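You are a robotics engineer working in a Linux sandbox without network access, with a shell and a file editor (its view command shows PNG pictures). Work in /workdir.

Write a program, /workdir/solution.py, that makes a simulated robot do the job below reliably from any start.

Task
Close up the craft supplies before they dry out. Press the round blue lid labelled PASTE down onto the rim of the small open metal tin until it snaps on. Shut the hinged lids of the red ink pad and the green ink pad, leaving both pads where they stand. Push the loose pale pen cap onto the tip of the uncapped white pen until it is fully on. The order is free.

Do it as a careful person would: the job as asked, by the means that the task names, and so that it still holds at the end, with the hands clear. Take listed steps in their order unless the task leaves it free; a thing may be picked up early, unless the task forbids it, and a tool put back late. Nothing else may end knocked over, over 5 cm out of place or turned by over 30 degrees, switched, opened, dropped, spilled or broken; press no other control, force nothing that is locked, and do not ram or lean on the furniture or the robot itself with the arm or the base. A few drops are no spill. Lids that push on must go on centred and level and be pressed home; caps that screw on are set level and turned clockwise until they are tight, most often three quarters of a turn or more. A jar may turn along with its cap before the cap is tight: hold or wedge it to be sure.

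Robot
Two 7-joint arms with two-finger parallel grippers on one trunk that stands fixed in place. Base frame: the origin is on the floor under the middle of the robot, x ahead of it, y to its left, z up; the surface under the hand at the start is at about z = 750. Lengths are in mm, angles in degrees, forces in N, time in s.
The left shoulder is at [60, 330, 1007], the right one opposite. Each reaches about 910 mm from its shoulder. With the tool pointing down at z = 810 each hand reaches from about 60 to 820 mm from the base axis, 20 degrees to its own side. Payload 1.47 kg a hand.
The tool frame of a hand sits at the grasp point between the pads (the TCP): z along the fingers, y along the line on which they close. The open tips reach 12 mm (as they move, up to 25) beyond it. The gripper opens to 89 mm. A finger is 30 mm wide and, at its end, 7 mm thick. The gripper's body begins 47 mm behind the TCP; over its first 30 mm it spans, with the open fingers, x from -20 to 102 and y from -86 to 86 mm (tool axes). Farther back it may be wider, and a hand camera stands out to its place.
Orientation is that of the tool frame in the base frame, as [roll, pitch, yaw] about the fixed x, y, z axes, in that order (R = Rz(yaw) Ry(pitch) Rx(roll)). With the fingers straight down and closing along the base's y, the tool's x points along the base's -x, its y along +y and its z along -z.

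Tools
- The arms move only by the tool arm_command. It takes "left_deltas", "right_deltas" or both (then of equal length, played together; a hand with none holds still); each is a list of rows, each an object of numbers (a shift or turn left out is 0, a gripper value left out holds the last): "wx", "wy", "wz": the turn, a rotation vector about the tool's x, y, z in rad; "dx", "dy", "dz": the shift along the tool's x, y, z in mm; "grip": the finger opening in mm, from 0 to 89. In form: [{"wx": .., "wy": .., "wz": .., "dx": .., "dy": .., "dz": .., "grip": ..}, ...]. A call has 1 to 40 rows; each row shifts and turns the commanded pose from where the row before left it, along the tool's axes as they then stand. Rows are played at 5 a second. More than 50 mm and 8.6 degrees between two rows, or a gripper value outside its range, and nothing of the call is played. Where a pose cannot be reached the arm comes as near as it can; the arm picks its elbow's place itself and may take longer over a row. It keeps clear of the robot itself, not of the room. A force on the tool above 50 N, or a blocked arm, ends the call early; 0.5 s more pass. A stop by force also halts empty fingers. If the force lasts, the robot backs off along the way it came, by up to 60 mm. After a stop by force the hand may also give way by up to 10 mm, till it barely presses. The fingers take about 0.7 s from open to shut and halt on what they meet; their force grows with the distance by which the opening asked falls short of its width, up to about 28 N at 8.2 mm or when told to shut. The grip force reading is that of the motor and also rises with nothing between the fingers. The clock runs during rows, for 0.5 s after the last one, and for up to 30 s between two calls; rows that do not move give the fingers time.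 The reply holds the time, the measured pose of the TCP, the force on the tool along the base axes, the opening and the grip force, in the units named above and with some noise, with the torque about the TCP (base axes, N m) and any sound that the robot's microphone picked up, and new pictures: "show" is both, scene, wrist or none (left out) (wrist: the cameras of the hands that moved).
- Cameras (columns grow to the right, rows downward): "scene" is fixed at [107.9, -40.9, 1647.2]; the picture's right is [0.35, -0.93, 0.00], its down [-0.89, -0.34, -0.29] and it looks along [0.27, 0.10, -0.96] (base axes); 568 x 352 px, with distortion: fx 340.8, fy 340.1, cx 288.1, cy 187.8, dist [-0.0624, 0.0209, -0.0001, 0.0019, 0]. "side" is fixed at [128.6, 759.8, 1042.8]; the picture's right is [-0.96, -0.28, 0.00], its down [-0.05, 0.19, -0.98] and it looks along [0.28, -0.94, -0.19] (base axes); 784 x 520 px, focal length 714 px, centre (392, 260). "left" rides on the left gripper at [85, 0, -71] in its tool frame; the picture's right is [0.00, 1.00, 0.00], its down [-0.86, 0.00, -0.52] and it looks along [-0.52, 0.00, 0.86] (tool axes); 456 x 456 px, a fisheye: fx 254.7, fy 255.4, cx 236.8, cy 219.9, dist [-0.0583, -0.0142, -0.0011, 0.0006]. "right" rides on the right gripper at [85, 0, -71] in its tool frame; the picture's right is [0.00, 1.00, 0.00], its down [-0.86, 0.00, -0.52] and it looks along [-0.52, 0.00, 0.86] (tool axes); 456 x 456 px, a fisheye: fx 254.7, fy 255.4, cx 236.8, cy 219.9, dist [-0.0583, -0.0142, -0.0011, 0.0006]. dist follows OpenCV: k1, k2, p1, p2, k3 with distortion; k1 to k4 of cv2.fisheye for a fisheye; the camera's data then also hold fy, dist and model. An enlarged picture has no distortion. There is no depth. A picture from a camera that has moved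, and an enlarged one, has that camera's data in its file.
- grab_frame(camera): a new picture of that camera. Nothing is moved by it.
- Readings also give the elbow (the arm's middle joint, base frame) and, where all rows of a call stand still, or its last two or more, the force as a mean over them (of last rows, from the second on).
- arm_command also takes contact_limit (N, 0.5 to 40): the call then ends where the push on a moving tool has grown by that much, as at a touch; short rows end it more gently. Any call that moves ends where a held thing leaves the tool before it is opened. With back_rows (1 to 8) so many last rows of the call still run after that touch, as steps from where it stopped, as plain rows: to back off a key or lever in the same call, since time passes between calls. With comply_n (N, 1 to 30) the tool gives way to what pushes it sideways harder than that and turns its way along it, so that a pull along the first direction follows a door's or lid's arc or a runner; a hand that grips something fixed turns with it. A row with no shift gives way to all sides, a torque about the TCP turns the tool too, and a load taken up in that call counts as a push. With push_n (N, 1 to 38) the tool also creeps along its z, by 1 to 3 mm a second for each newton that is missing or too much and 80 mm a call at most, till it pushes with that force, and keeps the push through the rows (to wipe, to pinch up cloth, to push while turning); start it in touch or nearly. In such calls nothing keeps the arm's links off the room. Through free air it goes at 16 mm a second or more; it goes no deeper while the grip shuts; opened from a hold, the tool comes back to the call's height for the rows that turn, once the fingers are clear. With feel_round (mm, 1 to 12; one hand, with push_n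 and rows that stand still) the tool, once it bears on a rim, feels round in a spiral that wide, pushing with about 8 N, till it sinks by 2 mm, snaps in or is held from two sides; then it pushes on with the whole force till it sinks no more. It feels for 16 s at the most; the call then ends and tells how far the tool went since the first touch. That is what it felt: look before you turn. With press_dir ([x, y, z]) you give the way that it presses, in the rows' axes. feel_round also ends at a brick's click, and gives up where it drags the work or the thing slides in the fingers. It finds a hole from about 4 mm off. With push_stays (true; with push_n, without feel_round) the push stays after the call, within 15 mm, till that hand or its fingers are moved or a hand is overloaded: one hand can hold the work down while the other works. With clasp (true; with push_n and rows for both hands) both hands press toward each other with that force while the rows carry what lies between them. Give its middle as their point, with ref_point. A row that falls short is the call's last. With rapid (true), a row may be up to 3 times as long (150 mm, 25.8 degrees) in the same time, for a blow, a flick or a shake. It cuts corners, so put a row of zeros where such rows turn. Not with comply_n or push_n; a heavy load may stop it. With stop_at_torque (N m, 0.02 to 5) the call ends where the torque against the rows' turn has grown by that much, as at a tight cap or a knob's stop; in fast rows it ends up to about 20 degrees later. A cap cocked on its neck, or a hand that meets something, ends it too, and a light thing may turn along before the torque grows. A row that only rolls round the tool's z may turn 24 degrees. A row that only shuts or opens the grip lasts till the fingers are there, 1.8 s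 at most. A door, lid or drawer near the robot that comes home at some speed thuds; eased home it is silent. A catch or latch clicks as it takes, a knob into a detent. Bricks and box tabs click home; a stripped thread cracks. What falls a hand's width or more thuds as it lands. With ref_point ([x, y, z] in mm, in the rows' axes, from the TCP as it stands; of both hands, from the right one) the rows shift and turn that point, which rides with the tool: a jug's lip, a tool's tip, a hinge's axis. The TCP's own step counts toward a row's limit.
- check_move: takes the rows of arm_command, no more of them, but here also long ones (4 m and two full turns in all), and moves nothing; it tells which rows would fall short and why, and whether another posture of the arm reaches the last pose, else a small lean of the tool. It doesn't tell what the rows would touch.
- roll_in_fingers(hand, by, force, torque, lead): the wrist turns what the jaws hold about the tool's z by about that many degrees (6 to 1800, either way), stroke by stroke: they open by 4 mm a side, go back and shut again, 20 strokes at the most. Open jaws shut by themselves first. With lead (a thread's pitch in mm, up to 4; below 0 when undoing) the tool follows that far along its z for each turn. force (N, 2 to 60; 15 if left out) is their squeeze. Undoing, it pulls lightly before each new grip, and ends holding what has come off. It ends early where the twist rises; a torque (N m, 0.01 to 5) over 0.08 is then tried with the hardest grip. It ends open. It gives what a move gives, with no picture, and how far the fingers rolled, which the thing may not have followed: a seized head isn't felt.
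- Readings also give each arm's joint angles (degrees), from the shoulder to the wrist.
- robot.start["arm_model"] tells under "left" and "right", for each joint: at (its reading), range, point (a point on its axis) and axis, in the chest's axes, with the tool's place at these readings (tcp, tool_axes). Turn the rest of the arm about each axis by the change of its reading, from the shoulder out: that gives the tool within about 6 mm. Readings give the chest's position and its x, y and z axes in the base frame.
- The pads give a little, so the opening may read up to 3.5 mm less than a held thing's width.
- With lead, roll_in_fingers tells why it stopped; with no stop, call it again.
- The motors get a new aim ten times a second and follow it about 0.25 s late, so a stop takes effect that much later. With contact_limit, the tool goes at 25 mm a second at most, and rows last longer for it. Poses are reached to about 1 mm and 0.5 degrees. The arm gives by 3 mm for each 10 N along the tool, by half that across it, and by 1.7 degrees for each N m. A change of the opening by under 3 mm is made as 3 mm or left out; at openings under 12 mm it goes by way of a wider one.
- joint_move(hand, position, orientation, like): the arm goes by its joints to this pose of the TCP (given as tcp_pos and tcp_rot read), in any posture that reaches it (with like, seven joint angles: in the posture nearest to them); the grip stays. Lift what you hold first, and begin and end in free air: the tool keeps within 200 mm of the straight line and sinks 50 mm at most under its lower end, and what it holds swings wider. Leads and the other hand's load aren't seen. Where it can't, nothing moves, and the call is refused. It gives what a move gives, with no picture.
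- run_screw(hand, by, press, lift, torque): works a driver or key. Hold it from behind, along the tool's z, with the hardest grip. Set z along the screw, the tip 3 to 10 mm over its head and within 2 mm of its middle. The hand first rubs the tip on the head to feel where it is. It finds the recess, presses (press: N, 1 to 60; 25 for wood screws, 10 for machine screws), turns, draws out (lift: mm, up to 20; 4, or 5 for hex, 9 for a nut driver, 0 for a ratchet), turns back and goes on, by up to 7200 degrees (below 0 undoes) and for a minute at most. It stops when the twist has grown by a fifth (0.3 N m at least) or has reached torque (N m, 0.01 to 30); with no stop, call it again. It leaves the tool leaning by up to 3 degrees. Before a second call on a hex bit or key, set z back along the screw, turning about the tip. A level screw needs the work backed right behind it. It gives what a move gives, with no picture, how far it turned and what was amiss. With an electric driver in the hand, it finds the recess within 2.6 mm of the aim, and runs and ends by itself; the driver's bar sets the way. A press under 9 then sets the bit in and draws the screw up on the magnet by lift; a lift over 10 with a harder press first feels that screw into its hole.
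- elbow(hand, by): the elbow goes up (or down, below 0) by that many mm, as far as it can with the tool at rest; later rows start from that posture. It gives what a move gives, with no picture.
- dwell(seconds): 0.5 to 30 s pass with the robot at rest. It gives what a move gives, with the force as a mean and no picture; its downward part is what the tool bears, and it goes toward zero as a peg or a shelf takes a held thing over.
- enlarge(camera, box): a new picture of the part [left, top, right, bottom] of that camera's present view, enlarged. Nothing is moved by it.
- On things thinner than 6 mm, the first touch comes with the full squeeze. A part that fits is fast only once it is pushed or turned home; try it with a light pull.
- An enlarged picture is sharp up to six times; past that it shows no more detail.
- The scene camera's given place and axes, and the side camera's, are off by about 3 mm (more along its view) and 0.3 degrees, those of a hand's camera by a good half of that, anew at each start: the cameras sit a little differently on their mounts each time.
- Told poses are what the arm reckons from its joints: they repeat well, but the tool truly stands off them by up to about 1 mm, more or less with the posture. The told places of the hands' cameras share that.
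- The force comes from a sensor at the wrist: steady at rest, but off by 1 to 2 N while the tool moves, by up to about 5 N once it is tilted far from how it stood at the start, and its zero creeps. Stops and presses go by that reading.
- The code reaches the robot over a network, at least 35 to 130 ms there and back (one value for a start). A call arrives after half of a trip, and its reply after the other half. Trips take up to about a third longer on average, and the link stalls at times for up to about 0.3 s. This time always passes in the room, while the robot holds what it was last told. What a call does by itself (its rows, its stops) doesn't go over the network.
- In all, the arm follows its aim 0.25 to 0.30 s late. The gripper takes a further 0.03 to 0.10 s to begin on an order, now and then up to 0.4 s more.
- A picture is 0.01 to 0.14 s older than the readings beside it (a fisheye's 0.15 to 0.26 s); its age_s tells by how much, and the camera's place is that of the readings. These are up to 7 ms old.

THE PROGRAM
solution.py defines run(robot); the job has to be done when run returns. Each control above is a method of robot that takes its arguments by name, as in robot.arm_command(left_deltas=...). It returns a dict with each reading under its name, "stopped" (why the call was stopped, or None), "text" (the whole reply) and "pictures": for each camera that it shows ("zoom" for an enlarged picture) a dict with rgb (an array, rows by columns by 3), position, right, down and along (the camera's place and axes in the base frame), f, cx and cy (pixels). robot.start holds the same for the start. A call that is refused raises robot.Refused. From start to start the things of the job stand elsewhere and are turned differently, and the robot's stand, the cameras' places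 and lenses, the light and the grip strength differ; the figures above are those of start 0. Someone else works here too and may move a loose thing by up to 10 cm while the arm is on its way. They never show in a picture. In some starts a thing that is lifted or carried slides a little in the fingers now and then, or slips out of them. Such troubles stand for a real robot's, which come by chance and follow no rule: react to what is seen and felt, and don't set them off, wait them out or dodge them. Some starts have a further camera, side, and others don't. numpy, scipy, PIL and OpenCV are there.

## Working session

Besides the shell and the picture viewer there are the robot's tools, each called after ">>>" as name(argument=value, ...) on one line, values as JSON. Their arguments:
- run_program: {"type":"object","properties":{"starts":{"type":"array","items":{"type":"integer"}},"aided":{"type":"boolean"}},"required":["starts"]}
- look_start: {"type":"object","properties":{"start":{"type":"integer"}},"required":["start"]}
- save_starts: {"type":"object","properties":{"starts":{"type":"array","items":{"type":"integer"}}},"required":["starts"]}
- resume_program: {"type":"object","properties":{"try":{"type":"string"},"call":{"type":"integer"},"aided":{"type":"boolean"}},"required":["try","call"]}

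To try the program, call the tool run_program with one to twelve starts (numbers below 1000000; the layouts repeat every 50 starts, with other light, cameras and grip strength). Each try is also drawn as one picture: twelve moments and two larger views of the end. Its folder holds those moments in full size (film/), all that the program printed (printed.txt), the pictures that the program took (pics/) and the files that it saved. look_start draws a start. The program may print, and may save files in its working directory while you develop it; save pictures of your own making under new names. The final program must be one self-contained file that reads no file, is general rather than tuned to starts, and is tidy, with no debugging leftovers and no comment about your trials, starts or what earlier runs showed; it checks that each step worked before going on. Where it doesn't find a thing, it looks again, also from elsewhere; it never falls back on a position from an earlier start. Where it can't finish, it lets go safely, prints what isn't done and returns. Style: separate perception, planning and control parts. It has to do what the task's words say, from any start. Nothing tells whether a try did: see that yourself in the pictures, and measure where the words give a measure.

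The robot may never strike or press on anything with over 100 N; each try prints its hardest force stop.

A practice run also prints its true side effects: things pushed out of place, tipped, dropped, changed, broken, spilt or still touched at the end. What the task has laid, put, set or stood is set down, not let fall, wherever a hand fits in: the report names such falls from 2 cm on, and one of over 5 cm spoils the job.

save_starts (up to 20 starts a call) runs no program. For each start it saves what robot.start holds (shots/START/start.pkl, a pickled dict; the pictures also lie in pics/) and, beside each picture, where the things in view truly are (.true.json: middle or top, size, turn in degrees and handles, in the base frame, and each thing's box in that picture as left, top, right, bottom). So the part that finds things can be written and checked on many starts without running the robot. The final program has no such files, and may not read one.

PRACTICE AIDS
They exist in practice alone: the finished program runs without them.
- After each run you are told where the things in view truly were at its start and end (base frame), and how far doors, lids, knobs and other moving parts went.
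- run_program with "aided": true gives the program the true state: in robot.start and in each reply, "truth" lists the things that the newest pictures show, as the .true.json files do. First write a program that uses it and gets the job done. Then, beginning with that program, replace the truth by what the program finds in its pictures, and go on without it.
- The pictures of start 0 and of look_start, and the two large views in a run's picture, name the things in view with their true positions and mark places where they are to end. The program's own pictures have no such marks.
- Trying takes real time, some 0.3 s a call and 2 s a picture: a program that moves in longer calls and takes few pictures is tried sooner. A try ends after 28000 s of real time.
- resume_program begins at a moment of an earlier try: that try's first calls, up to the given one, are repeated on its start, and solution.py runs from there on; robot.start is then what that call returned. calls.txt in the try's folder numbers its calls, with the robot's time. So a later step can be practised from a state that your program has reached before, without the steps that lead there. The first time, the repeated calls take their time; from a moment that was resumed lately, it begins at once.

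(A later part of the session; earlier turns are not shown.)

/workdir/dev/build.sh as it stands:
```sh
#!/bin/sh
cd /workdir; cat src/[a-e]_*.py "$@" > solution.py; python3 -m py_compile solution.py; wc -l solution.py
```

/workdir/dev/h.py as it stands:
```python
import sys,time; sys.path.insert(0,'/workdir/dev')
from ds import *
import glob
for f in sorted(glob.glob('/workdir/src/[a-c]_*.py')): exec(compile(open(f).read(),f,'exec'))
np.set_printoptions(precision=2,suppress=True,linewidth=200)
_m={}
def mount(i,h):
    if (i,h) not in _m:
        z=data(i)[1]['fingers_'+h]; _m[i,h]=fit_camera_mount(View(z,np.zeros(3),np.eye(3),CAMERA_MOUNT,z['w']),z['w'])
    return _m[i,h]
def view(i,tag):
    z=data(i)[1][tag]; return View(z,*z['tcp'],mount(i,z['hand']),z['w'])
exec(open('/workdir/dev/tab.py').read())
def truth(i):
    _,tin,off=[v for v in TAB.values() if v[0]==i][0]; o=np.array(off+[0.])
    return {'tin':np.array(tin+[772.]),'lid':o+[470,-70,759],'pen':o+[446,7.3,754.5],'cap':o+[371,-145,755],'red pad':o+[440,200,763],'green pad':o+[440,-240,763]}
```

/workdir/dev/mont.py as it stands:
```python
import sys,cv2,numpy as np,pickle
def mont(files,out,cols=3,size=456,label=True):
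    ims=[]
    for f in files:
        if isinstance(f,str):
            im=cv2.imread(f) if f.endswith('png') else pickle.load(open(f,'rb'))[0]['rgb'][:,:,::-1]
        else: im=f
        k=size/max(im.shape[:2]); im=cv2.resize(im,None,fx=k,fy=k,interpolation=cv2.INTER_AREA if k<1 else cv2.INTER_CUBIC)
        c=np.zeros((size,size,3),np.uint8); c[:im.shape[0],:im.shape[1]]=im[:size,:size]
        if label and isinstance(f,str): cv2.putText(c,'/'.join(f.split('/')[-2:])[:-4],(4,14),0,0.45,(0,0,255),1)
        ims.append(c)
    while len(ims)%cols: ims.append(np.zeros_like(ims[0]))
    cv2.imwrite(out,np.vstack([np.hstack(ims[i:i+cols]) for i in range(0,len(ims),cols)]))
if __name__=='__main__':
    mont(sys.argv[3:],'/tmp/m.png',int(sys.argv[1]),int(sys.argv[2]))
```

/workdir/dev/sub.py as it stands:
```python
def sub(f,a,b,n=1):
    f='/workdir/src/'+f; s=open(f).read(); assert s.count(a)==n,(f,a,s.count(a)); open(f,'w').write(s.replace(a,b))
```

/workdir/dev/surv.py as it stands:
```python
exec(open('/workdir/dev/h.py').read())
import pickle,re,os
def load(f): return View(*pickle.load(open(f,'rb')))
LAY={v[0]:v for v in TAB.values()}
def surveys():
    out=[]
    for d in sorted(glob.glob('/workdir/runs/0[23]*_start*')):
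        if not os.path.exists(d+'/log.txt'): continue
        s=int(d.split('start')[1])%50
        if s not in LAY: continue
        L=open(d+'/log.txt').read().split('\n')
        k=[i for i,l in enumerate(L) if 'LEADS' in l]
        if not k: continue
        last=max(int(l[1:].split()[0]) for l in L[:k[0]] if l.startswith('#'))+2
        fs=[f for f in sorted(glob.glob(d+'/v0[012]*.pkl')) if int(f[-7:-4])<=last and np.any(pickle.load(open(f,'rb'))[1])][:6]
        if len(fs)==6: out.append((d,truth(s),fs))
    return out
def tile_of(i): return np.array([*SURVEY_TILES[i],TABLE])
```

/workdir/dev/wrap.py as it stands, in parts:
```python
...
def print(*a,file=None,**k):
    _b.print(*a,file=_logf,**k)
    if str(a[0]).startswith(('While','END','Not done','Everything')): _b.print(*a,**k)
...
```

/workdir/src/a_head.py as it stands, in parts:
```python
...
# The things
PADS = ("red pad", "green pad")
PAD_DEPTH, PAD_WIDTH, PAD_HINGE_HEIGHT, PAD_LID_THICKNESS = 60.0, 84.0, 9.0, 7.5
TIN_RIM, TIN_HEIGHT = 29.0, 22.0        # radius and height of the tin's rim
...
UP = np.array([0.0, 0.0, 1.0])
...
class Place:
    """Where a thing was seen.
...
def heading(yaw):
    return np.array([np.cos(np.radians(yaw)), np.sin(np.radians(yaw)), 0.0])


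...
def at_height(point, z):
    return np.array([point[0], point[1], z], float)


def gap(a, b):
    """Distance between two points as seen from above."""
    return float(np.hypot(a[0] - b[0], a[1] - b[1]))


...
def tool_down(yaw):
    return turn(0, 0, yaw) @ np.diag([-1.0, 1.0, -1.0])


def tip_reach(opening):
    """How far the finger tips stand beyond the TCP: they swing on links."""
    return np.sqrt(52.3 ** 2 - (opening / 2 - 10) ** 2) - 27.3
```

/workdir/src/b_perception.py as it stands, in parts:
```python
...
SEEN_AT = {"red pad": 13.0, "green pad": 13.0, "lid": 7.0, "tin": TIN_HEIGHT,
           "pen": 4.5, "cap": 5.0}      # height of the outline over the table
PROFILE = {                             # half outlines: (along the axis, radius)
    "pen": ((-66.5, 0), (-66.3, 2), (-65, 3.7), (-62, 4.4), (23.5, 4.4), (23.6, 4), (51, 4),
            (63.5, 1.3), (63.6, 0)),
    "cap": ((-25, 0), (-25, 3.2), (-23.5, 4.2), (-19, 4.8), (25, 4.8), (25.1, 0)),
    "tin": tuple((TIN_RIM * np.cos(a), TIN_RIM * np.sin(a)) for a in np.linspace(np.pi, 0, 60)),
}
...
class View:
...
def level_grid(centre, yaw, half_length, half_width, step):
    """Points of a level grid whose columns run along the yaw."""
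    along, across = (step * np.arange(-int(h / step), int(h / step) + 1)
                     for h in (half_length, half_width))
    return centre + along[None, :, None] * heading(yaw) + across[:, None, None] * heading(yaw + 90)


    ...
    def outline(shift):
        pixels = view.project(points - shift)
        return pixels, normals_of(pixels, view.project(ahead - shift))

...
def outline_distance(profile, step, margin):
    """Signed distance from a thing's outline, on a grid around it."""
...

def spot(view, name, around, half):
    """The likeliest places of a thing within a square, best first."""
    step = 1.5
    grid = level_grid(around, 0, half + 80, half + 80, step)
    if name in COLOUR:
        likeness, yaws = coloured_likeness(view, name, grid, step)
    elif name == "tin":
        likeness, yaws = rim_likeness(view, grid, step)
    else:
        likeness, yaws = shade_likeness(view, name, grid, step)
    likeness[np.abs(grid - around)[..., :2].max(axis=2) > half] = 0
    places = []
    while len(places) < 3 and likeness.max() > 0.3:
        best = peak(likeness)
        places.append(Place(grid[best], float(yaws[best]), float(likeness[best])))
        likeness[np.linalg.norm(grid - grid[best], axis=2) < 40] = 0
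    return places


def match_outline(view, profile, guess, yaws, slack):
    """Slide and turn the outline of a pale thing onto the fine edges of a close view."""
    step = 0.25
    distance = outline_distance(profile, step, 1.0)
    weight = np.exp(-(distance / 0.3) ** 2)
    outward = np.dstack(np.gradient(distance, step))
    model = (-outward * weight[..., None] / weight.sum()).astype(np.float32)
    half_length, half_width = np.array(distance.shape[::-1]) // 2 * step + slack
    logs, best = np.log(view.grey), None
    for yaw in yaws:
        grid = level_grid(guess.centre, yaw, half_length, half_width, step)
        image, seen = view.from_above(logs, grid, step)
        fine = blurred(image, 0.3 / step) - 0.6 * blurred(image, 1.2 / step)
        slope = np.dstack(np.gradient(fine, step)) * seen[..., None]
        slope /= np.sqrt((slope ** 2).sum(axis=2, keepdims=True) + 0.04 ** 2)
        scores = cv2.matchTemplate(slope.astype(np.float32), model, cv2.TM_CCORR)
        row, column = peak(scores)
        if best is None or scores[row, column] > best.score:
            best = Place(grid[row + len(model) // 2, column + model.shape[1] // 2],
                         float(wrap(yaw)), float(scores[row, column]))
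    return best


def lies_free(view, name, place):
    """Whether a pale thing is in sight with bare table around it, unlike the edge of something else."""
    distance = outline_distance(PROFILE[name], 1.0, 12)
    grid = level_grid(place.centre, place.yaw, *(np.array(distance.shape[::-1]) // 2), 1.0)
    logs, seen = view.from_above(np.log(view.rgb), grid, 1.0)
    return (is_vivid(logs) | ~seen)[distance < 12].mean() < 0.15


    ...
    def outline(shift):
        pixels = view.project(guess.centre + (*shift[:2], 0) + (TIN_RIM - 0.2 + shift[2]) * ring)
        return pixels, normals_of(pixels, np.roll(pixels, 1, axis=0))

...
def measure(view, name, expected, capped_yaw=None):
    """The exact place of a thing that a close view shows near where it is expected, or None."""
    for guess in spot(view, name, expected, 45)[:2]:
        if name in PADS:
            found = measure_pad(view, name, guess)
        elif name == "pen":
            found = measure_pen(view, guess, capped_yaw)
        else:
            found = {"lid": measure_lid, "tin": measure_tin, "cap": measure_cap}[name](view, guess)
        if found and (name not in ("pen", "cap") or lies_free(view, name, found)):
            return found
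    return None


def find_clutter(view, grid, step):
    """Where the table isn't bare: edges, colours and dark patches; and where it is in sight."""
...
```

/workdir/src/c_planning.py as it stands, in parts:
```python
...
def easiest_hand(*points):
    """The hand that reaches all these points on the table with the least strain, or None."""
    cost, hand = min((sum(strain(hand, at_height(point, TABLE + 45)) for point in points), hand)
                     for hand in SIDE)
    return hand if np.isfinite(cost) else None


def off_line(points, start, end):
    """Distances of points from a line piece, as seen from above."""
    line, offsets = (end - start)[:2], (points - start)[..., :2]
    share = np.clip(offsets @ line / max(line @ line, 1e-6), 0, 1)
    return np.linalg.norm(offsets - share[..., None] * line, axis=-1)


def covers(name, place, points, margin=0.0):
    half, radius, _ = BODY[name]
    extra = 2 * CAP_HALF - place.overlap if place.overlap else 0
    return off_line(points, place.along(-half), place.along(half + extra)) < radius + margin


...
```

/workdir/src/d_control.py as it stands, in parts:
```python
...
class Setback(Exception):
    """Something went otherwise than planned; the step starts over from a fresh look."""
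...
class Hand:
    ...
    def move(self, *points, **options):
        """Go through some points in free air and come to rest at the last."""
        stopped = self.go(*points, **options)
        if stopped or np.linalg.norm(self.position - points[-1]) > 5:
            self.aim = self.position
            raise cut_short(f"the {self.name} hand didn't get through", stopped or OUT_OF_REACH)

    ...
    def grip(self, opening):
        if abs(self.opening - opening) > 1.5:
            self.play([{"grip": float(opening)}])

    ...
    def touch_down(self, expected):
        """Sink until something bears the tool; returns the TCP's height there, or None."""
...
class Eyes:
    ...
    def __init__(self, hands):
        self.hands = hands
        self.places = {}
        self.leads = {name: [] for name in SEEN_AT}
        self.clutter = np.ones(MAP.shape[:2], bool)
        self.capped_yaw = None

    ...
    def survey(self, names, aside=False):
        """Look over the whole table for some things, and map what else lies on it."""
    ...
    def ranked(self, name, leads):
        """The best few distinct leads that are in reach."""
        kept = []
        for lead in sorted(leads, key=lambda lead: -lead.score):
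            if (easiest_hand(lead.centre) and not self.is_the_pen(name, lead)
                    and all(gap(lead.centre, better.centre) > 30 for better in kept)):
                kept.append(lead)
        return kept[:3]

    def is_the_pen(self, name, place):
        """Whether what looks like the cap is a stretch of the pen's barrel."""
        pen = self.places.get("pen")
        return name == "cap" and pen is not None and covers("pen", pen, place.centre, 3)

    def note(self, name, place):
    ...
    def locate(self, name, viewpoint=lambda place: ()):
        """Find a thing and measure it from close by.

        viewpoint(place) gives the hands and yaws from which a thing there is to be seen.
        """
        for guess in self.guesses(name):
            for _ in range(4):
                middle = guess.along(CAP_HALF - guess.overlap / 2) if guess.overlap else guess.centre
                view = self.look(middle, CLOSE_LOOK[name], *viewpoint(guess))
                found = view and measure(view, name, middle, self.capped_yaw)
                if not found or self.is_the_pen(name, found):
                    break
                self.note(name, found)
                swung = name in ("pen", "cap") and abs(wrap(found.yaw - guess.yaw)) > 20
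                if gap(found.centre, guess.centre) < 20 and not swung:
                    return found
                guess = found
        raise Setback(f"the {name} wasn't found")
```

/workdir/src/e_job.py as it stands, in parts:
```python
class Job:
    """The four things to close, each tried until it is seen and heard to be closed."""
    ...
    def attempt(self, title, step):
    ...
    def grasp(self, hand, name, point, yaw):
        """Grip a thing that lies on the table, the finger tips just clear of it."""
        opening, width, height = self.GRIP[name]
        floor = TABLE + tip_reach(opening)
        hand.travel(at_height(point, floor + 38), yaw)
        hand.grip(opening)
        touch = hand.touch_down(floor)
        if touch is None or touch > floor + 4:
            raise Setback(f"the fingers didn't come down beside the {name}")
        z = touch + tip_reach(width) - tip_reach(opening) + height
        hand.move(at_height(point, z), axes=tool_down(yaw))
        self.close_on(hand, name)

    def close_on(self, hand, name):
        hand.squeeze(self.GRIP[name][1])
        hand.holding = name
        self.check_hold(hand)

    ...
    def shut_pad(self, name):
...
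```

```bash
cd /workdir && cat > /tmp/ed.py <<'EOF'
exec(open('/workdir/dev/sub.py').read())
sub('a_head.py', '''PADS = ("red pad", "green pad")
''', '''PADS, PALE = ("red pad", "green pad"), ("pen", "cap")
''')
sub('b_perception.py', '''def spot(view, name, around, half):
    """The likeliest places of a thing within a square, best first."""''', '''def surroundings(name, place, margin, step):
    """A grid around a pale thing, and how far its points are from the thing's outline."""
    distance = outline_distance(PROFILE[name], step, margin)
    return level_grid(place.centre, place.yaw, *(np.array(distance.shape[::-1]) // 2 * step), step), distance


def crowding(view, name, place):
    """The share of the table around a pale thing that isn't bare."""
    grid, distance = surroundings(name, place, 30, 2.0)
    clutter, seen = find_clutter(view, grid, 2.0)
    return float((clutter & seen)[distance > 14].mean())


def spot(view, name, around, half):
    """The likeliest places of a thing within a square; a pale one scores less amid other things."""''')
sub('b_perception.py', '''        places.append(Place(grid[best], float(yaws[best]), float(likeness[best])))
''', '''        place = Place(grid[best], float(yaws[best]))
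        penalty = crowding(view, name, place) if name in PALE else 0.0
        places.append(replace(place, score=float(likeness[best]) - penalty))
''')
sub('b_perception.py', '''    distance = outline_distance(PROFILE[name], 1.0, 12)
    grid = level_grid(place.centre, place.yaw, *(np.array(distance.shape[::-1]) // 2), 1.0)
''', '''    grid, distance = surroundings(name, place, 12, 1.0)
''')
sub('b_perception.py', '''    return level_grid(place.centre, place.yaw, *(np.array(distance.shape[::-1]) // 2 * step), step), distance
''', '''    half_length, half_width = np.array(distance.shape[::-1]) // 2 * step
    return level_grid(place.centre, place.yaw, half_length, half_width, step), distance
''')
sub('b_perception.py', '''name not in ("pen", "cap") or''', '''name not in PALE or''')
sub('d_control.py', '''swung = name in ("pen", "cap") and''', '''swung = name in PALE and''')
sub('d_control.py', '''        self.clutter = np.ones(''', '''        self.misses = {name: [] for name in SEEN_AT}    # where a grip on a thing failed
        self.clutter = np.ones(''')
sub('d_control.py', '''not self.is_the_pen(name, lead)''', '''not self.is_decoy(name, lead)''')
sub('d_control.py', '''or self.is_the_pen(name, found)''', '''or self.is_decoy(name, found)''')
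sub('d_control.py', '''    def is_the_pen(self, name, place):
        """Whether what looks like the cap is a stretch of the pen's barrel."""
        pen = self.places.get("pen")
        return name == "cap" and pen is not None and covers("pen", pen, place.centre, 3)
''', '''    def is_decoy(self, name, place):
        """Whether a find is just a stretch of the pen's barrel, or has twice given no grip."""
        pen = self.places.get("pen")
        on_pen = name == "cap" and pen is not None and covers("pen", pen, place.centre, 3)
        return on_pen or sum(gap(place.centre, miss) < 30 for miss in self.misses[name]) > 1
''')
sub('d_control.py', '''        raise Setback(f"the {name} wasn't found")''', '''        self.misses[name].clear()
        raise Setback(f"the {name} wasn't found")''')
sub('e_job.py', '''        hand.grip(opening)
        touch = hand.touch_down(floor)
        if touch is None or touch > floor + 4:
            raise Setback(f"the fingers didn't come down beside the {name}")
        z = touch + tip_reach(width) - tip_reach(opening) + height
        hand.move(at_height(point, z), axes=tool_down(yaw))
        self.close_on(hand, name)
''', '''        hand.grip(opening)
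        self.eyes.misses[name].append(point)
        touch = hand.touch_down(floor)
        if touch is None or touch > floor + 4:
            raise Setback(f"the fingers didn't come down beside the {name}")
        z = touch + tip_reach(width) - tip_reach(opening) + height
        hand.move(at_height(point, z), axes=tool_down(yaw))
        self.close_on(hand, name)
        self.eyes.misses[name].clear()
''')
EOF
python3 /tmp/ed.py && cat > /tmp/t.py <<'EOF'
exec(open('/workdir/dev/surv.py').read())
from multiprocessing import Pool
cv2.setNumThreads(1)
items=[]
for d in sorted(glob.glob('/workdir/runs/0[23]*_start*')):
    if not os.path.exists(d+'/log.txt'): continue
    for l in open(d+'/log.txt'):
        m=re.match(r'\s+(v\d+) MEASURE cap \[(.*?)\] -> (None|\[(.*?)\] y([-\d.]+) s([\d.]+)).*T\[(.*)\] y([-\d.]+)',l)
        if m: items.append((d+'/'+m.group(1)+'.pkl',np.array(eval(m.group(2))),np.array(eval(m.group(7))),m.group(4) and np.array(eval(m.group(4)))))
def one(it):
    f,e,T,old=it; p=measure(load(f),'cap',e)
    return f[14:],None if old is None else gap(old,T)<15,None if p is None else gap(p.centre,T)<15,(gap(p.centre,old) if p is not None and old is not None else 0)
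with Pool(2) as p: R=p.map(one,items)
import collections
print(collections.Counter((r[1],r[2]) for r in R))
print([r[0] for r in R if r[2] is False or (r[1] and not r[2])], [(r[0],round(r[3],1)) for r in R if r[3]>0.5][:20])
EOF
time python3 /tmp/t.py
```

```text
Counter({(None, True): 258, (None, None): 231, (True, True): 177, (False, None): 12, (False, False): 2})
['026_start22/v545.pkl', '032_start72/v615.pkl'] [('026_start15/v758.pkl', 2.0), ('026_start17/v201.pkl', 0.7), ('026_start17/v381.pkl', 2.3), ('026_start17/v389.pkl', 1.6), ('026_start17/v419.pkl', 1.5), ('026_start17/v427.pkl', 1.3), ('026_start17/v431.pkl', 1.6), ('026_start17/v458.pkl', 0.7), ('027_start19/v067.pkl', 0.8), ('027_start19/v113.pkl', 1.1), ('027_start4/v067.pkl', 0.8), ('027_start4/v159.pkl', 0.7), ('027_start4/v205.pkl', 0.9), ('027_start4/v251.pkl', 0.8), ('027_start4/v297.pkl', 0.8), ('027_start4/v343.pkl', 0.8), ('028_start23/v021.pkl', 2.0), ('028_start23/v045.pkl', 2.1), ('028_start23/v069.pkl', 2.2), ('028_start23/v093.pkl', 3.0)]
real	1m14.369s
user	2m18.283s
sys	0m4.066s
```

```bash
cd /workdir && grep -h "v545 MEAS" runs/026_start22/log.txt; grep -h -A3 "v615 MEAS" runs/032_start72/log.txt | cut -c1-200; python3 dev/mont.py 2 500 runs/026_start22/v545.pkl runs/032_start72/v615.pkl
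```

```text
   v545 MEASURE cap [519.0, 30.0, 755.0] -> [519.6, 46.4, 755.0] y146.0 s0.66 o0 ov0 n[0.0, 0.0]  T[371.0, -95.0, 755.0] y-180.0 t90
   v615 MEASURE cap [540.0, 38.0, 754.0] -> [538.4, 40.3, 754.5] y170.0 s0.57 o0 ov0 n[0.0, 0.0]  T[371.0, -95.0, 755.0] y-180.0 t90
#616 984s R travel<grasp<bring_cap<cap_pen     [546.3, 39.8, 812.5] y169.8 F[-0.5, 0.7, 0.7] w88.3 
#617 986s R grip<grasp<bring_cap<cap_pen       [546.2, 40.0, 812.8] y169.8 F[-0.5, 0.7, 0.7] w21.7 
#618 988s R touch_down<grasp<bring_cap<cap_pen [546.6, 40.2, 782.1] y169.8 F[-0.6, 0.7, 0.4] w21.7 
```

View /tmp/m.png

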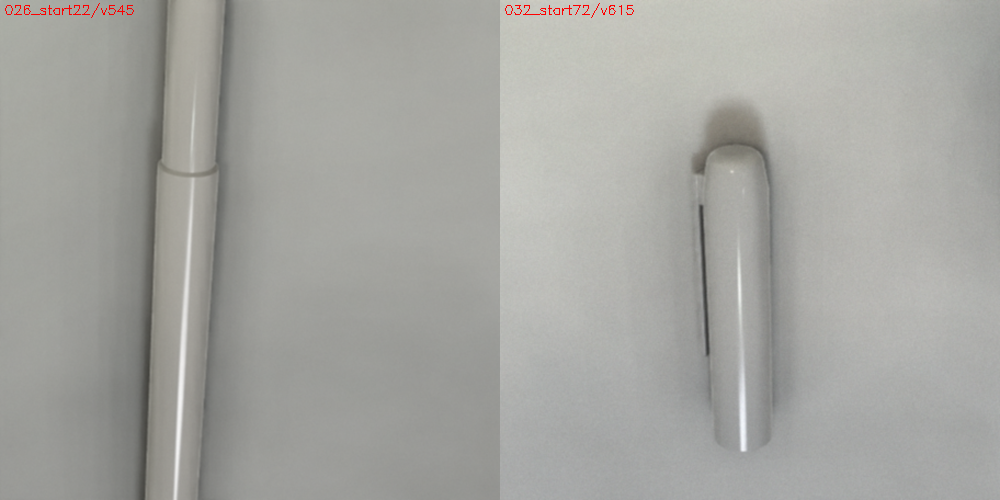

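```bash
cd /workdir && cat > /tmp/t.py <<'EOF'
exec(open('/workdir/dev/surv.py').read())
from multiprocessing import Pool
cv2.setNumThreads(1)
def one(s):
    d,T,fs=s; out={}
    V=[load(f) for f in fs]
    for name in SEEN_AT:
        L=[p for i,v in enumerate(V) for p in spot(v,name,tile_of(i)+SEEN_AT[name]*UP,190) if easiest_hand(p.centre)]
        r=75 if name in PADS else 65 if name=='pen' else 30
        real=max([p.score for p in L if gap(p.centre,T[name])<15],default=0)
        dec=max([p for p in L if gap(p.centre,T[name])>r and not (name=='cap' and off_line(p.centre,T['pen']+80*heading(-12),T['pen']-80*heading(-12))<12)],key=lambda p:p.score,default=None)
        out[name]=(real,dec.score if dec else 0,dec and (dec.centre-T['lid']+[470,-70,759])[:2].round().tolist())
    return d,out
S=surveys()
with Pool(2) as p: R=p.map(one,S)
for name in SEEN_AT:
    a=np.array([r[name][:2] for _,r in R]); w=int(np.argmin(a[:,0]-a[:,1]))
    print(name,'real',np.percentile(a[:,0],[0,10,50]).round(2),'decoy max',a[:,1].max().round(2),'least margin %.2f'%(a[w,0]-a[w,1]),R[w][0][14:],R[w][1][name][2])
EOF
time python3 /tmp/t.py; dev/build.sh dev/wrap.py
```

```text
red pad real [0.89 0.9  0.92] decoy max 0.53 least margin 0.39 025_start6 [244.0, -97.0]
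green pad real [0.88 0.88 0.89] decoy max 0.0 least margin 0.88 022_start10 None
lid real [1. 1. 1.] decoy max 0.0 least margin 1.00 022_start10 None
tin real [0.61 0.67 0.72] decoy max 0.0 least margin 0.61 023_start56 None
pen real [0.62 0.73 0.75] decoy max 0.37 least margin 0.26 022_start13 [580.0, 174.0]
cap real [0.43 0.47 0.55] decoy max 0.34 least margin 0.13 032_start63 [570.0, 212.0]
1620 solution.py
real	5m50.380s
user	9m58.227s
sys	0m10.578s
```

```bash
cd /workdir && cat > dev/e37.py <<'EOF'

# ---- experiment: the book's gutter is taken for the cap
def runs_on(*a): return False
def _run(robot):
    job=Job(robot); eyes=job.eyes
    job.attempt("looking", lambda: eyes.survey(list(SEEN_AT)))
    real=eyes.places['cap']; eyes.leads['cap'].insert(0,real)
    eyes.places['cap']=Place(real.centre+(399,472,0),120.0)
    ok=[job.attempt(n, lambda: job.shut_pad(n)) for n in PADS]
    ok+=[job.attempt('pen',job.cap_pen)]
    for h in job.hands.values(): job.attempt('park',h.park)
    print('END ok',ok)
EOF
dev/build.sh dev/wrap.py dev/e37.py
```

```text
1632 solution.py
```

>>> run_program(starts=[63,55], aided=true)

```text
start 63: the program ran to its end; ended at 378 s after 240 calls; force stops 0; side effects: none; picture: runs/034_start63/film.png
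truly, at the start (base frame, mm): paste tin middle [269.0, 2.0, 761.0], turned 146.0 degrees; lid of the red ink pad middle [429.0, 150.0, 789.0], turned to 95.0 degrees (shut 0.0, open 125.0); lid of the green ink pad middle [429.0, -290.0, 789.0], turned to 95.0 degrees (shut 0.0, open 125.0); white pen middle [396.0, -42.0, 754.0], turned -102.0 degrees; leaf sticker middle [580.0, 151.0, 771.0], its own corners [[573.0, 165.0, 771.0], [573.0, 147.0, 770.0], [587.0, 137.0, 771.0], [586.0, 154.0, 771.0]], 100% lying open; orange flower sticker middle [577.0, 194.0, 771.0], its own corners [[564.0, 202.0, 771.0], [562.0, 189.0, 771.0], [588.0, 186.0, 771.0], [586.0, 204.0, 771.0]], 100% lying open; pink flower sticker middle [599.0, 125.0, 771.0], its own corners [[591.0, 138.0, 771.0], [587.0, 118.0, 770.0], [607.0, 113.0, 771.0], [610.0, 133.0, 771.0]], 100% lying open; red ink pad middle [390.0, 150.0, 756.0], turned -90.0 degrees; amber flower sticker middle [608.0, 167.0, 771.0], its own corners [[598.0, 179.0, 771.0], [596.0, 158.0, 771.0], [622.0, 161.0, 772.0], [619.0, 176.0, 772.0]], 100% lying open; olive sprig sticker middle [613.0, 209.0, 772.0], its own corners [[605.0, 223.0, 772.0], [603.0, 194.0, 772.0], [620.0, 198.0, 772.0], [624.0, 223.0, 772.0]], 100% lying open; leaf sticker middle [638.0, 140.0, 772.0], its own corners [[632.0, 149.0, 772.0], [631.0, 126.0, 771.0], [643.0, 132.0, 772.0], [644.0, 154.0, 772.0]], 100% lying open; flower sticker book middle [634.0, 184.0, 761.0], turned -59.0 degrees; green elastic of the sticker book middle [641.0, 102.0, 755.0], its own corners [[615.0, 93.0, 751.0], [618.0, 80.0, 751.0], [634.0, 88.0, 752.0], [678.0, 133.0, 759.0]], 61% lying open; mint flower sticker middle [664.0, 162.0, 772.0], its own corners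 [[658.0, 174.0, 772.0], [656.0, 151.0, 772.0], [674.0, 153.0, 772.0], [673.0, 171.0, 773.0]], 100% lying open; amber flower sticker middle [640.0, 236.0, 773.0], its own corners [[630.0, 246.0, 773.0], [630.0, 226.0, 772.0], [650.0, 226.0, 773.0], [655.0, 240.0, 773.0]], 100% lying open; leaf sticker middle [658.0, 206.0, 773.0], its own corners [[646.0, 215.0, 773.0], [649.0, 203.0, 773.0], [670.0, 196.0, 773.0], [668.0, 210.0, 773.0]], 100% lying open
truly, at the end (base frame, mm): paste tin middle [269.0, 2.0, 761.0], turned 146.0 degrees; lid of the red ink pad middle [389.0, 151.0, 765.0], turned to -0.0 degrees (shut 0.0, open 125.0); lid of the green ink pad middle [390.0, -290.0, 765.0], turned to -0.0 degrees (shut 0.0, open 125.0); white pen middle [408.0, -50.0, 755.0], turned -109.0 degrees; green ink pad middle [390.0, -290.0, 756.0], turned -90.0 degrees; scrap of backing paper middle [535.0, -335.0, 751.0], its own corners [[515.0, -319.0, 752.0], [524.0, -358.0, 752.0], [555.0, -351.0, 751.0], [546.0, -312.0, 751.0]], 100% lying open; scrap of backing paper middle [560.0, -380.0, 751.0], its own corners [[544.0, -355.0, 752.0], [531.0, -373.0, 752.0], [576.0, -405.0, 753.0], [589.0, -387.0, 753.0]], 100% lying open; cover of the dark sticker book middle [608.0, 347.0, 760.0], turned to -0.0 degrees (shut 0.0, open 183.0); buy gifts sticker middle [567.0, -262.0, 753.0], its own corners [[566.0, -250.0, 753.0], [555.0, -279.0, 753.0], [568.0, -275.0, 753.0], [580.0, -245.0, 753.0]], 100% lying open; dark sticker book middle [609.0, 346.0, 755.0], turned -57.0 degrees; red gift tag middle [570.0, 550.0, 751.0], turned -82.0 degrees; red ink pad middle [389.0, 151.0, 756.0], turned -90.0 degrees; robin sticker middle [615.0, -291.0, 753.0], its own corners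 [[603.0, -281.0, 753.0], [604.0, -308.0, 753.0], [625.0, -305.0, 753.0], [625.0, -277.0, 753.0]], 100% lying open; orange flower sticker middle [577.0, 194.0, 771.0], its own corners [[564.0, 202.0, 771.0], [562.0, 189.0, 771.0], [588.0, 186.0, 771.0], [586.0, 204.0, 771.0]], 100% lying open; bake cookies sticker middle [604.0, -238.0, 753.0], its own corners [[604.0, -224.0, 753.0], [590.0, -259.0, 753.0], [604.0, -253.0, 753.0], [618.0, -218.0, 753.0]], 100% lying open; sticker palette board middle [624.0, -271.0, 751.0], turned -117.0 degrees
truly, parts that move: lid of the red ink pad turns from 0 (shut) to 125 (open) degrees: 95 at the start, -0 to 95 on the way, -0 at the end; lid of the green ink pad turns from 0 (shut) to 125 (open) degrees: 95 at the start, -0 to 95 on the way, -0 at the end; cover of the dark sticker book turns from 0 (shut) to 183 (open) degrees: -0 at the start, -0 to -0 on the way, -0 at the end; spine of the flower sticker book turns from 90 (shut) to 0 (open) degrees: -0 at the start, -0 to -0 on the way, -0 at the end
While pen: the fingers didn't come down beside the cap.
While pen: the fingers didn't come down beside the cap.
While pen: the cap has slid in the fingers.
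END ok [True, True, True]
END real 441s calls 240

start 55: the program ran to its end; ended at 330 s after 198 calls; force stops 0; side effects: none; picture: runs/034_start55/film.png
truly, at the start (base frame, mm): paste tin middle [252.0, 144.0, 761.0], turned -153.0 degrees; lid of the red ink pad middle [429.0, 200.0, 789.0], turned to 95.0 degrees (shut 0.0, open 125.0); lid of the green ink pad middle [428.0, -240.0, 789.0], turned to 95.0 degrees (shut 0.0, open 125.0); white pen middle [396.0, 8.0, 754.0], turned -102.0 degrees; buy gifts sticker middle [567.0, -213.0, 753.0], its own corners [[566.0, -200.0, 753.0], [555.0, -229.0, 753.0], [568.0, -225.0, 753.0], [580.0, -196.0, 753.0]], 100% lying open; bake cookies sticker middle [604.0, -189.0, 753.0], its own corners [[604.0, -174.0, 753.0], [590.0, -209.0, 753.0], [604.0, -203.0, 753.0], [618.0, -168.0, 753.0]], 100% lying open; robin sticker middle [615.0, -241.0, 753.0], its own corners [[603.0, -231.0, 753.0], [604.0, -258.0, 753.0], [624.0, -255.0, 753.0], [625.0, -227.0, 753.0]], 100% lying open; sticker palette board middle [624.0, -221.0, 751.0], turned -117.0 degrees; holly sticker middle [636.0, -200.0, 753.0], its own corners [[627.0, -193.0, 753.0], [631.0, -216.0, 753.0], [640.0, -215.0, 753.0], [646.0, -187.0, 753.0]], 100% lying open; scrap of backing paper middle [535.0, -285.0, 751.0], its own corners [[515.0, -269.0, 752.0], [523.0, -308.0, 752.0], [555.0, -301.0, 751.0], [546.0, -262.0, 751.0]], 100% lying open; fir tree sticker middle [653.0, -261.0, 753.0], its own corners [[640.0, -247.0, 753.0], [639.0, -266.0, 753.0], [666.0, -273.0, 753.0], [666.0, -256.0, 753.0]], 100% lying open; wrap presents sticker middle [675.0, -220.0, 753.0], its own corners [[665.0, -208.0, 753.0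], [663.0, -229.0, 753.0], [684.0, -231.0, 753.0], [686.0, -210.0, 753.0]], 100% lying open; scrap of backing paper middle [560.0, -330.0, 751.0], its own corners [[544.0, -305.0, 752.0], [531.0, -323.0, 752.0], [576.0, -355.0, 753.0], [589.0, -337.0, 753.0]], 100% lying open; green ink pad middle [390.0, -240.0, 756.0], turned -90.0 degrees; red ink pad middle [390.0, 200.0, 756.0], turned -90.0 degrees; paste tin lid middle [420.0, -70.0, 754.0], turned -90.0 degrees
truly, at the end (base frame, mm): paste tin middle [252.0, 144.0, 761.0], turned -153.0 degrees; lid of the red ink pad middle [388.0, 200.0, 765.0], turned to -0.0 degrees (shut 0.0, open 125.0); lid of the green ink pad middle [389.0, -240.0, 765.0], turned to -0.0 degrees (shut 0.0, open 125.0); white pen middle [389.0, 7.0, 755.0], turned 77.0 degrees; green ink pad middle [389.0, -240.0, 756.0], turned -91.0 degrees; scrap of backing paper middle [560.0, -330.0, 751.0], its own corners [[544.0, -305.0, 752.0], [531.0, -323.0, 752.0], [576.0, -355.0, 753.0], [589.0, -337.0, 753.0]], 100% lying open; scrap of backing paper middle [535.0, -285.0, 751.0], its own corners [[515.0, -269.0, 752.0], [523.0, -308.0, 752.0], [555.0, -301.0, 751.0], [546.0, -262.0, 751.0]], 100% lying open; red ink pad middle [388.0, 200.0, 756.0], turned -90.0 degrees; cover of the dark sticker book middle [609.0, 397.0, 760.0], turned to -0.0 degrees (shut 0.0, open 183.0); dark sticker book middle [609.0, 396.0, 755.0], turned -57.0 degrees; orange flower sticker middle [577.0, 244.0, 771.0], its own corners [[564.0, 252.0, 771.0], [562.0, 239.0, 771.0], [588.0, 235.0, 771.0], [586.0, 254.0, 771.0]], 100% lying open; olive sprig sticker middle [613.0, 259.0, 772.0], its own corners [[605.0, 273.0, 772.0], [603.0, 244.0, 772.0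], [620.0, 248.0, 772.0], [624.0, 273.0, 772.0]], 100% lying open; buy gifts sticker middle [567.0, -213.0, 753.0], its own corners [[566.0, -200.0, 753.0], [555.0, -229.0, 753.0], [568.0, -225.0, 753.0], [580.0, -196.0, 753.0]], 100% lying open; leaf sticker middle [580.0, 201.0, 771.0], its own corners [[573.0, 214.0, 771.0], [573.0, 197.0, 770.0], [587.0, 187.0, 771.0], [586.0, 204.0, 771.0]], 100% lying open; amber flower sticker middle [640.0, 286.0, 773.0], its own corners [[630.0, 296.0, 773.0], [630.0, 276.0, 772.0], [650.0, 276.0, 773.0], [655.0, 290.0, 773.0]], 100% lying open; red gift tag middle [570.0, 600.0, 751.0], turned -82.0 degrees
truly, parts that move: lid of the red ink pad turns from 0 (shut) to 125 (open) degrees: 95 at the start, -0 to 95 on the way, -0 at the end; lid of the green ink pad turns from 0 (shut) to 125 (open) degrees: 95 at the start, -0 to 95 on the way, -0 at the end; cover of the dark sticker book turns from 0 (shut) to 183 (open) degrees: -0 at the start, -0 to -0 on the way, -0 at the end; spine of the flower sticker book turns from 90 (shut) to 0 (open) degrees: -0 at the start, -0 to -0 on the way, -0 at the end
While pen: the fingers didn't come down beside the cap.
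While pen: the fingers didn't come down beside the cap.
END ok [True, True, True]
END real 380s calls 198
```

```bash
cd /workdir && n=$(grep -n "has slid" runs/034_start63/log.txt | cut -d: -f1) && sed -n "$((n-18)),$((n+42))p" runs/034_start63/log.txt | cut -c1-190; tail -22 runs/034_start63/log.txt | cut -c1-190; grep -l "has slid" runs/*/log.txt
```

```text
#152 252s L swing<travel<park<take             [380.2, 399.7, 960.0] y-160.0 F[-0.2, -0.2, 0.1] w88.8 q[-14, -28, 1, 144, 1, 63, 7] 
#153 255s R swing<travel<look<locate           [324.7, -189.4, 929.9] y89.8 F[-0.3, -0.1, 0.1] w88.3 q[26, -32, 2, 152, 1, 60, 117] 
#154 257s R travel<look<locate<bring_cap       [317.6, -193.6, 848.7] y89.9 F[-0.3, -0.2, 0.6] w88.3 
   v155 MEASURE cap [318.0, -194.0, 755.0] -> [320.2, -195.3, 755.0] y90.0 s0.72 o0 ov0 n[0.0, 0.0]  T[321.0, -195.0, 755.0] y-180.0 t90
#156 258s R travel<grasp<bring_cap<cap_pen     [321.1, -203.0, 812.8] y89.8 F[-0.3, -0.2, 0.6] w88.3 
#157 260s R grip<grasp<bring_cap<cap_pen       [321.1, -202.9, 812.8] y89.8 F[-0.5, -0.1, 0.7] w21.6 
#158 262s R touch_down<grasp<bring_cap<cap_pen [320.8, -203.8, 782.1] y89.8 F[-0.2, 0.3, 0.6] w21.6 
#159 264s R touch_down<grasp<bring_cap<cap_pen [321.0, -203.4, 775.2] y89.8 F[-0.2, -0.2, 1.0] w21.6 CONTACT
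#160 265s R touch_down<grasp<bring_cap<cap_pen [321.2, -203.4, 775.2] y89.8 F[-0.9, -0.5, 3.2] w21.2 
#161 266s R grasp<bring_cap<cap_pen            [321.1, -203.4, 775.2] y89.8 F[-0.5, 0.2, 0.5] w21.6 
#162 268s R squeeze<close_on<grasp<bring_cap   [321.2, -203.4, 775.2] y89.8 F[0.0, 0.1, 0.4] w11.5 
#163 269s R rise<carry<bring_cap<cap_pen       [321.1, -203.4, 793.5] y89.8 F[-0.2, 0.1, 0.2] w11.5 
#164 271s R turn_to<carry<bring_cap<cap_pen    [320.7, -203.2, 793.2] y160.3 F[-0.5, -0.2, 0.4] w11.5 
#165 274s R carry<bring_cap<cap_pen            [515.4, -85.6, 793.8] y160.3 F[-0.3, -0.1, 0.3] w11.5 
#166 276s R pivot<bring_cap<cap_pen            [508.6, -83.5, 800.6] y160.3 F[0.0, -0.4, 0.7] w11.5 
#167 278s R touch_down<bring_cap<cap_pen       [508.3, -83.6, 789.9] y160.3 F[0.1, -0.2, 0.5] w9.7 
#168 281s R touch_down<bring_cap<cap_pen       [508.6, -83.7, 778.1] y160.3 F[0.0, 0.0, 0.5] w9.7 CONTACT
#169 282s R touch_down<bring_cap<cap_pen       [508.7, -83.6, 778.0] y160.3 F[-0.3, -0.6, 3.1] w9.7 
While pen: the cap has slid in the fingers.
#170 283s R grip<release<let_go                [509.0, -83.4, 778.0] y160.3 F[-0.6, -0.4, 4.6] w21.2 
#171 284s R rise<release<let_go                [508.8, -83.0, 820.0] y160.3 F[0.1, 0.0, 0.1] w21.6 
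#172 286s R rise<lift_clear<let_go             [509.2, -83.1, 849.9] y160.4 F[-0.3, -0.1, 0.4] w21.6 
#173 287s R lift_clear<let_go                  [509.5, -83.5, 930.8] y160.3 F[0.0, -0.2, 0.4] w21.6 
#174 288s R travel<look<locate<locate_pen      [401.7, -45.7, 899.4] y160.3 F[-0.5, 0.2, 0.2] w21.6 
   AIMOFF [1.4 0.3 0.9] 0.5
#175 290s R grip<look<locate<locate_pen        [401.8, -45.7, 899.4] y160.3 F[-0.4, 0.0, 0.4] w88.8 
   v176 MEASURE pen [415.0, -51.0, 754.0] -> [414.6, -51.1, 754.5] y-19.4 s0.72 o0 ov0 n[0.0, 0.0]  T[416.0, -52.0, 754.0] y-109.0 t90
#177 292s R travel<look<locate<bring_cap       [506.9, -83.6, 848.2] y160.3 F[-0.7, -0.1, 0.7] w88.8 
   v178 MEASURE cap [507.0, -84.0, 754.0] -> [502.3, -83.4, 754.5] y158.0 s0.51 o0 ov0 n[0.0, 0.0]  T[503.0, -83.0, 755.0] y69.0 t90
#179 294s R travel<grasp<bring_cap<cap_pen     [510.8, -85.6, 813.2] y157.9 F[-0.2, 0.2, 0.6] w88.8 
#180 295s R grip<grasp<bring_cap<cap_pen       [510.7, -85.2, 813.2] y158.0 F[-0.2, -0.2, 0.7] w22.1 
#181 297s R touch_down<grasp<bring_cap<cap_pen [510.6, -85.3, 782.0] y158.0 F[0.1, -0.3, 0.6] w22.1 
#182 299s R touch_down<grasp<bring_cap<cap_pen [510.9, -85.5, 775.4] y158.0 F[-0.2, -0.2, 0.7] w22.1 CONTACT
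#183 300s R touch_down<grasp<bring_cap<cap_pen [510.9, -85.4, 775.3] y158.0 F[-0.8, -0.5, 3.0] w22.1 
#184 301s R grasp<bring_cap<cap_pen            [510.8, -85.5, 775.4] y158.0 F[-0.3, -0.1, 1.1] w22.1 
#185 303s R squeeze<close_on<grasp<bring_cap   [510.7, -85.5, 775.3] y158.0 F[-0.4, -0.2, 0.5] w11.5 
#186 305s R rise<carry<bring_cap<cap_pen       [510.6, -85.5, 792.8] y158.0 F[0.0, -0.2, 0.5] w11.5 
#187 306s R carry<bring_cap<cap_pen            [515.8, -85.7, 792.9] y160.4 F[-0.3, 0.0, 0.5] w11.5 
#188 308s R pivot<bring_cap<cap_pen            [509.6, -83.2, 800.1] y160.3 F[-0.1, -0.3, -0.1] w12.0 
#189 309s R touch_down<bring_cap<cap_pen       [509.7, -83.4, 789.9] y160.3 F[0.0, 0.2, 0.6] w12.0 
#190 311s R touch_down<bring_cap<cap_pen       [508.8, -83.0, 782.0] y160.4 F[0.0, -0.3, 0.4] w12.0 CONTACT
#191 312s R touch_down<bring_cap<cap_pen       [509.1, -82.8, 781.8] y160.3 F[-0.3, -0.9, 3.0] w12.0 
#192 313s R bring_cap<cap_pen                  [509.1, -82.9, 782.4] y160.3 F[0.1, -0.4, 0.4] w12.0 
#193 317s L swing<travel<back_pen<cap_pen      [313.0, -15.8, 929.5] y-19.5 F[-0.2, -0.1, -0.1] w88.8 q[46, -5, 8, 129, 1, 56, -146] oF[0.1, -0.3, 0.5] 
#194 318s L travel<back_pen<cap_pen            [313.4, -15.6, 900.2] y-19.4 F[0.0, -0.3, -0.2] w88.8 oF[0.0, -0.2, 0.4] 
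   v195 MEASURE pen [415.0, -51.0, 754.0] -> [416.5, -52.4, 754.5] y-19.2 s0.90 o0 ov0 n[0.0, 0.0]  T[416.0, -52.0, 755.0] y-109.0 t90
#196 320s L grip<back_pen<cap_pen              [313.4, -15.6, 900.3] y-19.4 F[0.1, -0.4, -0.2] w0.0 oF[0.2, -0.3, 0.7] 
#197 321s L back_pen<cap_pen                   [329.5, -21.0, 812.0] y-19.4 F[0.1, -0.3, -0.2] w0.0 oF[0.1, -0.1, 0.4] 
#198 324s L touch_down<back_pen<cap_pen        [329.7, -21.2, 781.4] y-19.4 F[0.1, -0.4, -0.2] w0.0 oF[0.2, -0.1, 0.6] 
#199 326s L touch_down<back_pen<cap_pen        [330.0, -21.2, 774.4] y-19.4 F[0.2, -0.5, -0.1] w0.0 oF[0.0, -0.3, 0.7] CONTACT
#200 327s L touch_down<back_pen<cap_pen        [329.9, -21.2, 774.4] y-19.4 F[-0.4, 0.4, 2.5] w0.0 oF[-0.1, -0.3, 0.6] 
#201 328s L back_pen<cap_pen                   [337.5, -24.0, 775.4] y-19.4 F[0.1, -0.3, 0.0] w0.0 oF[0.0, -0.2, 0.6] 
#202 329s R pivot<thread<push_cap_on<cap_pen   [509.3, -82.8, 782.6] y160.3 F[0.4, -0.4, 0.5] w12.0 oF[0.0, -0.4, 0.1] 
#203 330s R advance<thread<push_cap_on<cap_pen [506.0, -82.1, 782.5] y160.3 F[-0.1, 0.0, 0.6] w12.0 oF[0.1, -0.3, 0.0] 
#204 332s R advance<thread<push_cap_on<cap_pen [503.2, -80.7, 782.5] y160.3 F[0.2, -0.2, 0.6] w12.0 oF[-0.1, -0.3, 0.0] 
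#205 333s R advance<thread<push_cap_on<cap_pen [499.9, -79.3, 782.6] y160.4 F[0.1, -0.5, 0.7] w12.0 oF[0.0, -0.4, 0.1] 
#206 334s R advance<thread<push_cap_on<cap_pen [498.4, -78.9, 782.5] y160.3 F[0.0, -0.2, 0.3] w12.0 oF[0.0, -0.3, 0.0] 
#207 335s R advance<thread<push_cap_on<cap_pen [495.0, -77.5, 782.5] y160.3 F[0.3, -0.4, 0.6] w12.0 oF[0.0, -0.4, 0.1] 
#208 336s R advance<thread<push_cap_on<cap_pen [491.9, -76.6, 782.4] y160.3 F[0.4, -0.5, 0.5] w12.0 oF[0.1, -0.3, 0.0] 
#209 337s R advance<thread<push_cap_on<cap_pen [490.8, -76.3, 782.3] y160.3 F[0.2, -0.4, 0.6] w12.0 oF[0.0, -0.3, 0.0] 
#210 338s R advance<thread<push_cap_on<cap_pen [488.9, -75.8, 782.4] y160.3 F[0.4, -0.3, 0.4] w12.0 oF[-0.3, -0.3, 0.0] 
#221 352s R advance<push_home<push_cap_on<cap_pen [467.9, -68.6, 775.8] y160.2 F[3.0, -1.4, 0.1] w12.0 oF[-3.1, 1.0, 0.6] 
#222 353s R advance<push_home<push_cap_on<cap_pen [467.0, -68.0, 776.2] y160.1 F[5.4, -2.3, 0.1] w12.0 oF[-5.0, 1.5, 1.6] 
#223 354s R advance<push_home<push_cap_on<cap_pen [465.9, -67.8, 776.5] y160.1 F[7.6, -3.2, -0.3] w12.0 oF[-6.7, 2.4, 2.6] 
#224 355s R advance<push_home<push_cap_on<cap_pen [464.3, -68.1, 777.1] y159.9 F[10.0, -3.6, -0.4] w12.0 oF[-9.1, 3.5, 3.7] 
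#225 356s R advance<push_home<push_cap_on<cap_pen [462.0, -68.1, 777.1] y159.8 F[11.7, -4.6, -1.1] w12.0 oF[-10.5, 4.2, 4.6] heard: snap
#226 357s R push_home<push_cap_on<cap_pen      [461.7, -67.5, 778.1] y159.8 F[12.8, -5.3, -1.1] w12.0 oF[-11.5, 4.8, 5.2] 
#227 359s R relax<push_cap_on<cap_pen          [465.0, -68.6, 776.0] y160.1 F[5.0, -1.6, 0.2] w12.0 oF[-5.6, 1.6, 1.5] 
#228 360s L relax<push_cap_on<cap_pen          [326.1, -20.8, 775.1] y-19.4 F[0.1, -0.3, -0.1] w0.0 oF[-0.3, -0.3, 0.6] 
#229 362s L rise<release<cap_pen               [325.9, -21.0, 820.5] y-19.4 F[-0.1, -0.2, -0.1] w0.0 oF[-0.4, -0.2, 0.6] 
#230 363s R grip<release<cap_pen               [461.7, -67.4, 775.4] y160.3 F[-0.1, -0.3, 0.6] w23.7 
#231 364s R rise<release<cap_pen               [461.8, -67.1, 819.7] y160.3 F[-0.4, -0.2, 0.3] w23.9 
#232 365s L rise<lift_clear<travel<park        [326.1, -21.0, 850.3] y-19.4 F[-0.1, -0.5, -0.3] w0.0 
#233 366s L lift_clear<travel<park<take        [253.5, 3.7, 929.8] y-19.5 F[0.0, -0.1, -0.4] w0.0 
#234 370s L swing<travel<park<take             [379.8, 400.1, 960.0] y-160.1 F[0.1, -0.5, -0.1] w0.0 q[-14, -28, 1, 144, 1, 63, 7] 
#235 371s R rise<travel<look<locate            [461.8, -66.7, 859.7] y160.3 F[-0.1, -0.4, 0.2] w23.9 
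#236 373s R travel<look<locate<locate_pen      [400.5, -45.4, 898.7] y160.3 F[-0.1, 0.1, 0.6] w23.9 
#237 374s R grip<look<locate<locate_pen        [400.6, -45.5, 898.6] y160.3 F[-0.2, -0.3, 0.6] w88.3 
   v238 MEASURE pen [415.0, -51.0, 754.0] -> [407.1, -49.2, 754.5] y-19.2 s0.77 o0 ov43 n[0.0, 0.0]  T[408.0, -50.0, 755.0] y-109.0 t90
#239 376s R lift_clear<travel<park             [401.1, -45.5, 930.4] y160.3 F[-0.3, -0.4, 0.6] w88.3 
#240 378s R swing<travel<park                  [379.7, -400.2, 959.9] y159.9 F[-0.5, 0.0, 0.3] w88.3 q[-12, -28, 0, 144, 0, 63, 8] 
END ok [True, True, True]
END real 441s calls 240
runs/030_start10/log.txt
runs/030_start3/log.txt
runs/032_start55/log.txt
runs/032_start66/log.txt
runs/032_start79/log.txt
runs/034_start63/log.txt
```

```bash
cd /workdir && dev/build.sh && awk 'length>104{print FILENAME": "FNR": "length}' solution.py; python3 -m pyflakes solution.py 2>&1 | head; python3 - <<'EOF'
import ast,re,collections
src=open('/workdir/solution.py').read(); t=ast.parse(src)
names=collections.Counter(re.findall(r'[A-Za-z_]\w*',src))
defs=[n.name for n in ast.walk(t) if isinstance(n,(ast.FunctionDef,ast.ClassDef))]
defs+=[x.id for n in t.body if isinstance(n,ast.Assign) for tg in n.targets for x in ast.walk(tg) if isinstance(x,ast.Name)]
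print('used once:',[d for d in defs if names[d]<2])
for f in ast.walk(t):
    if isinstance(f,ast.FunctionDef):
        st={x.id for x in ast.walk(f) if isinstance(x,ast.Name) and isinstance(x.ctx,ast.Store)}|{a.arg for a in f.args.args}
        ld={x.id for x in ast.walk(f) if isinstance(x,ast.Name) and isinstance(x.ctx,ast.Load)}
        u=st-ld-{'_','self'}
        if u: print('unused in',f.name,u)
print(re.findall(r'(?i).*\b(?:open\(|pickle|truth|debug|trial|start \d|experiment|aided).*',src))
EOF
grep -n "^# \|print(" solution.py; cp solution.py /tmp/solution_v034.py; cp -r src /tmp/src_bak_034
```

```text
1552 solution.py
python3.13: No module named pyflakes
used once: []
[]
15:# The robot
22:# The things
87:# --------------------------------------------------------------------------------------
88:# Perception
89:# --------------------------------------------------------------------------------------
549:# --------------------------------------------------------------------------------------
550:# Planning
551:# --------------------------------------------------------------------------------------
649:def footprint(*boxes):
669:        points = centre + footprint(*boxes) @ [heading(yaw), heading(yaw + 90)]
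796:# --------------------------------------------------------------------------------------
797:# Control
798:# --------------------------------------------------------------------------------------
1232:        print("Not done: " + ", ".join(undone) if undone else "Everything is closed.")
1243:                print(f"While {title}: {setback}.")
1254:                    print(f"While letting go: {setback}.")
```

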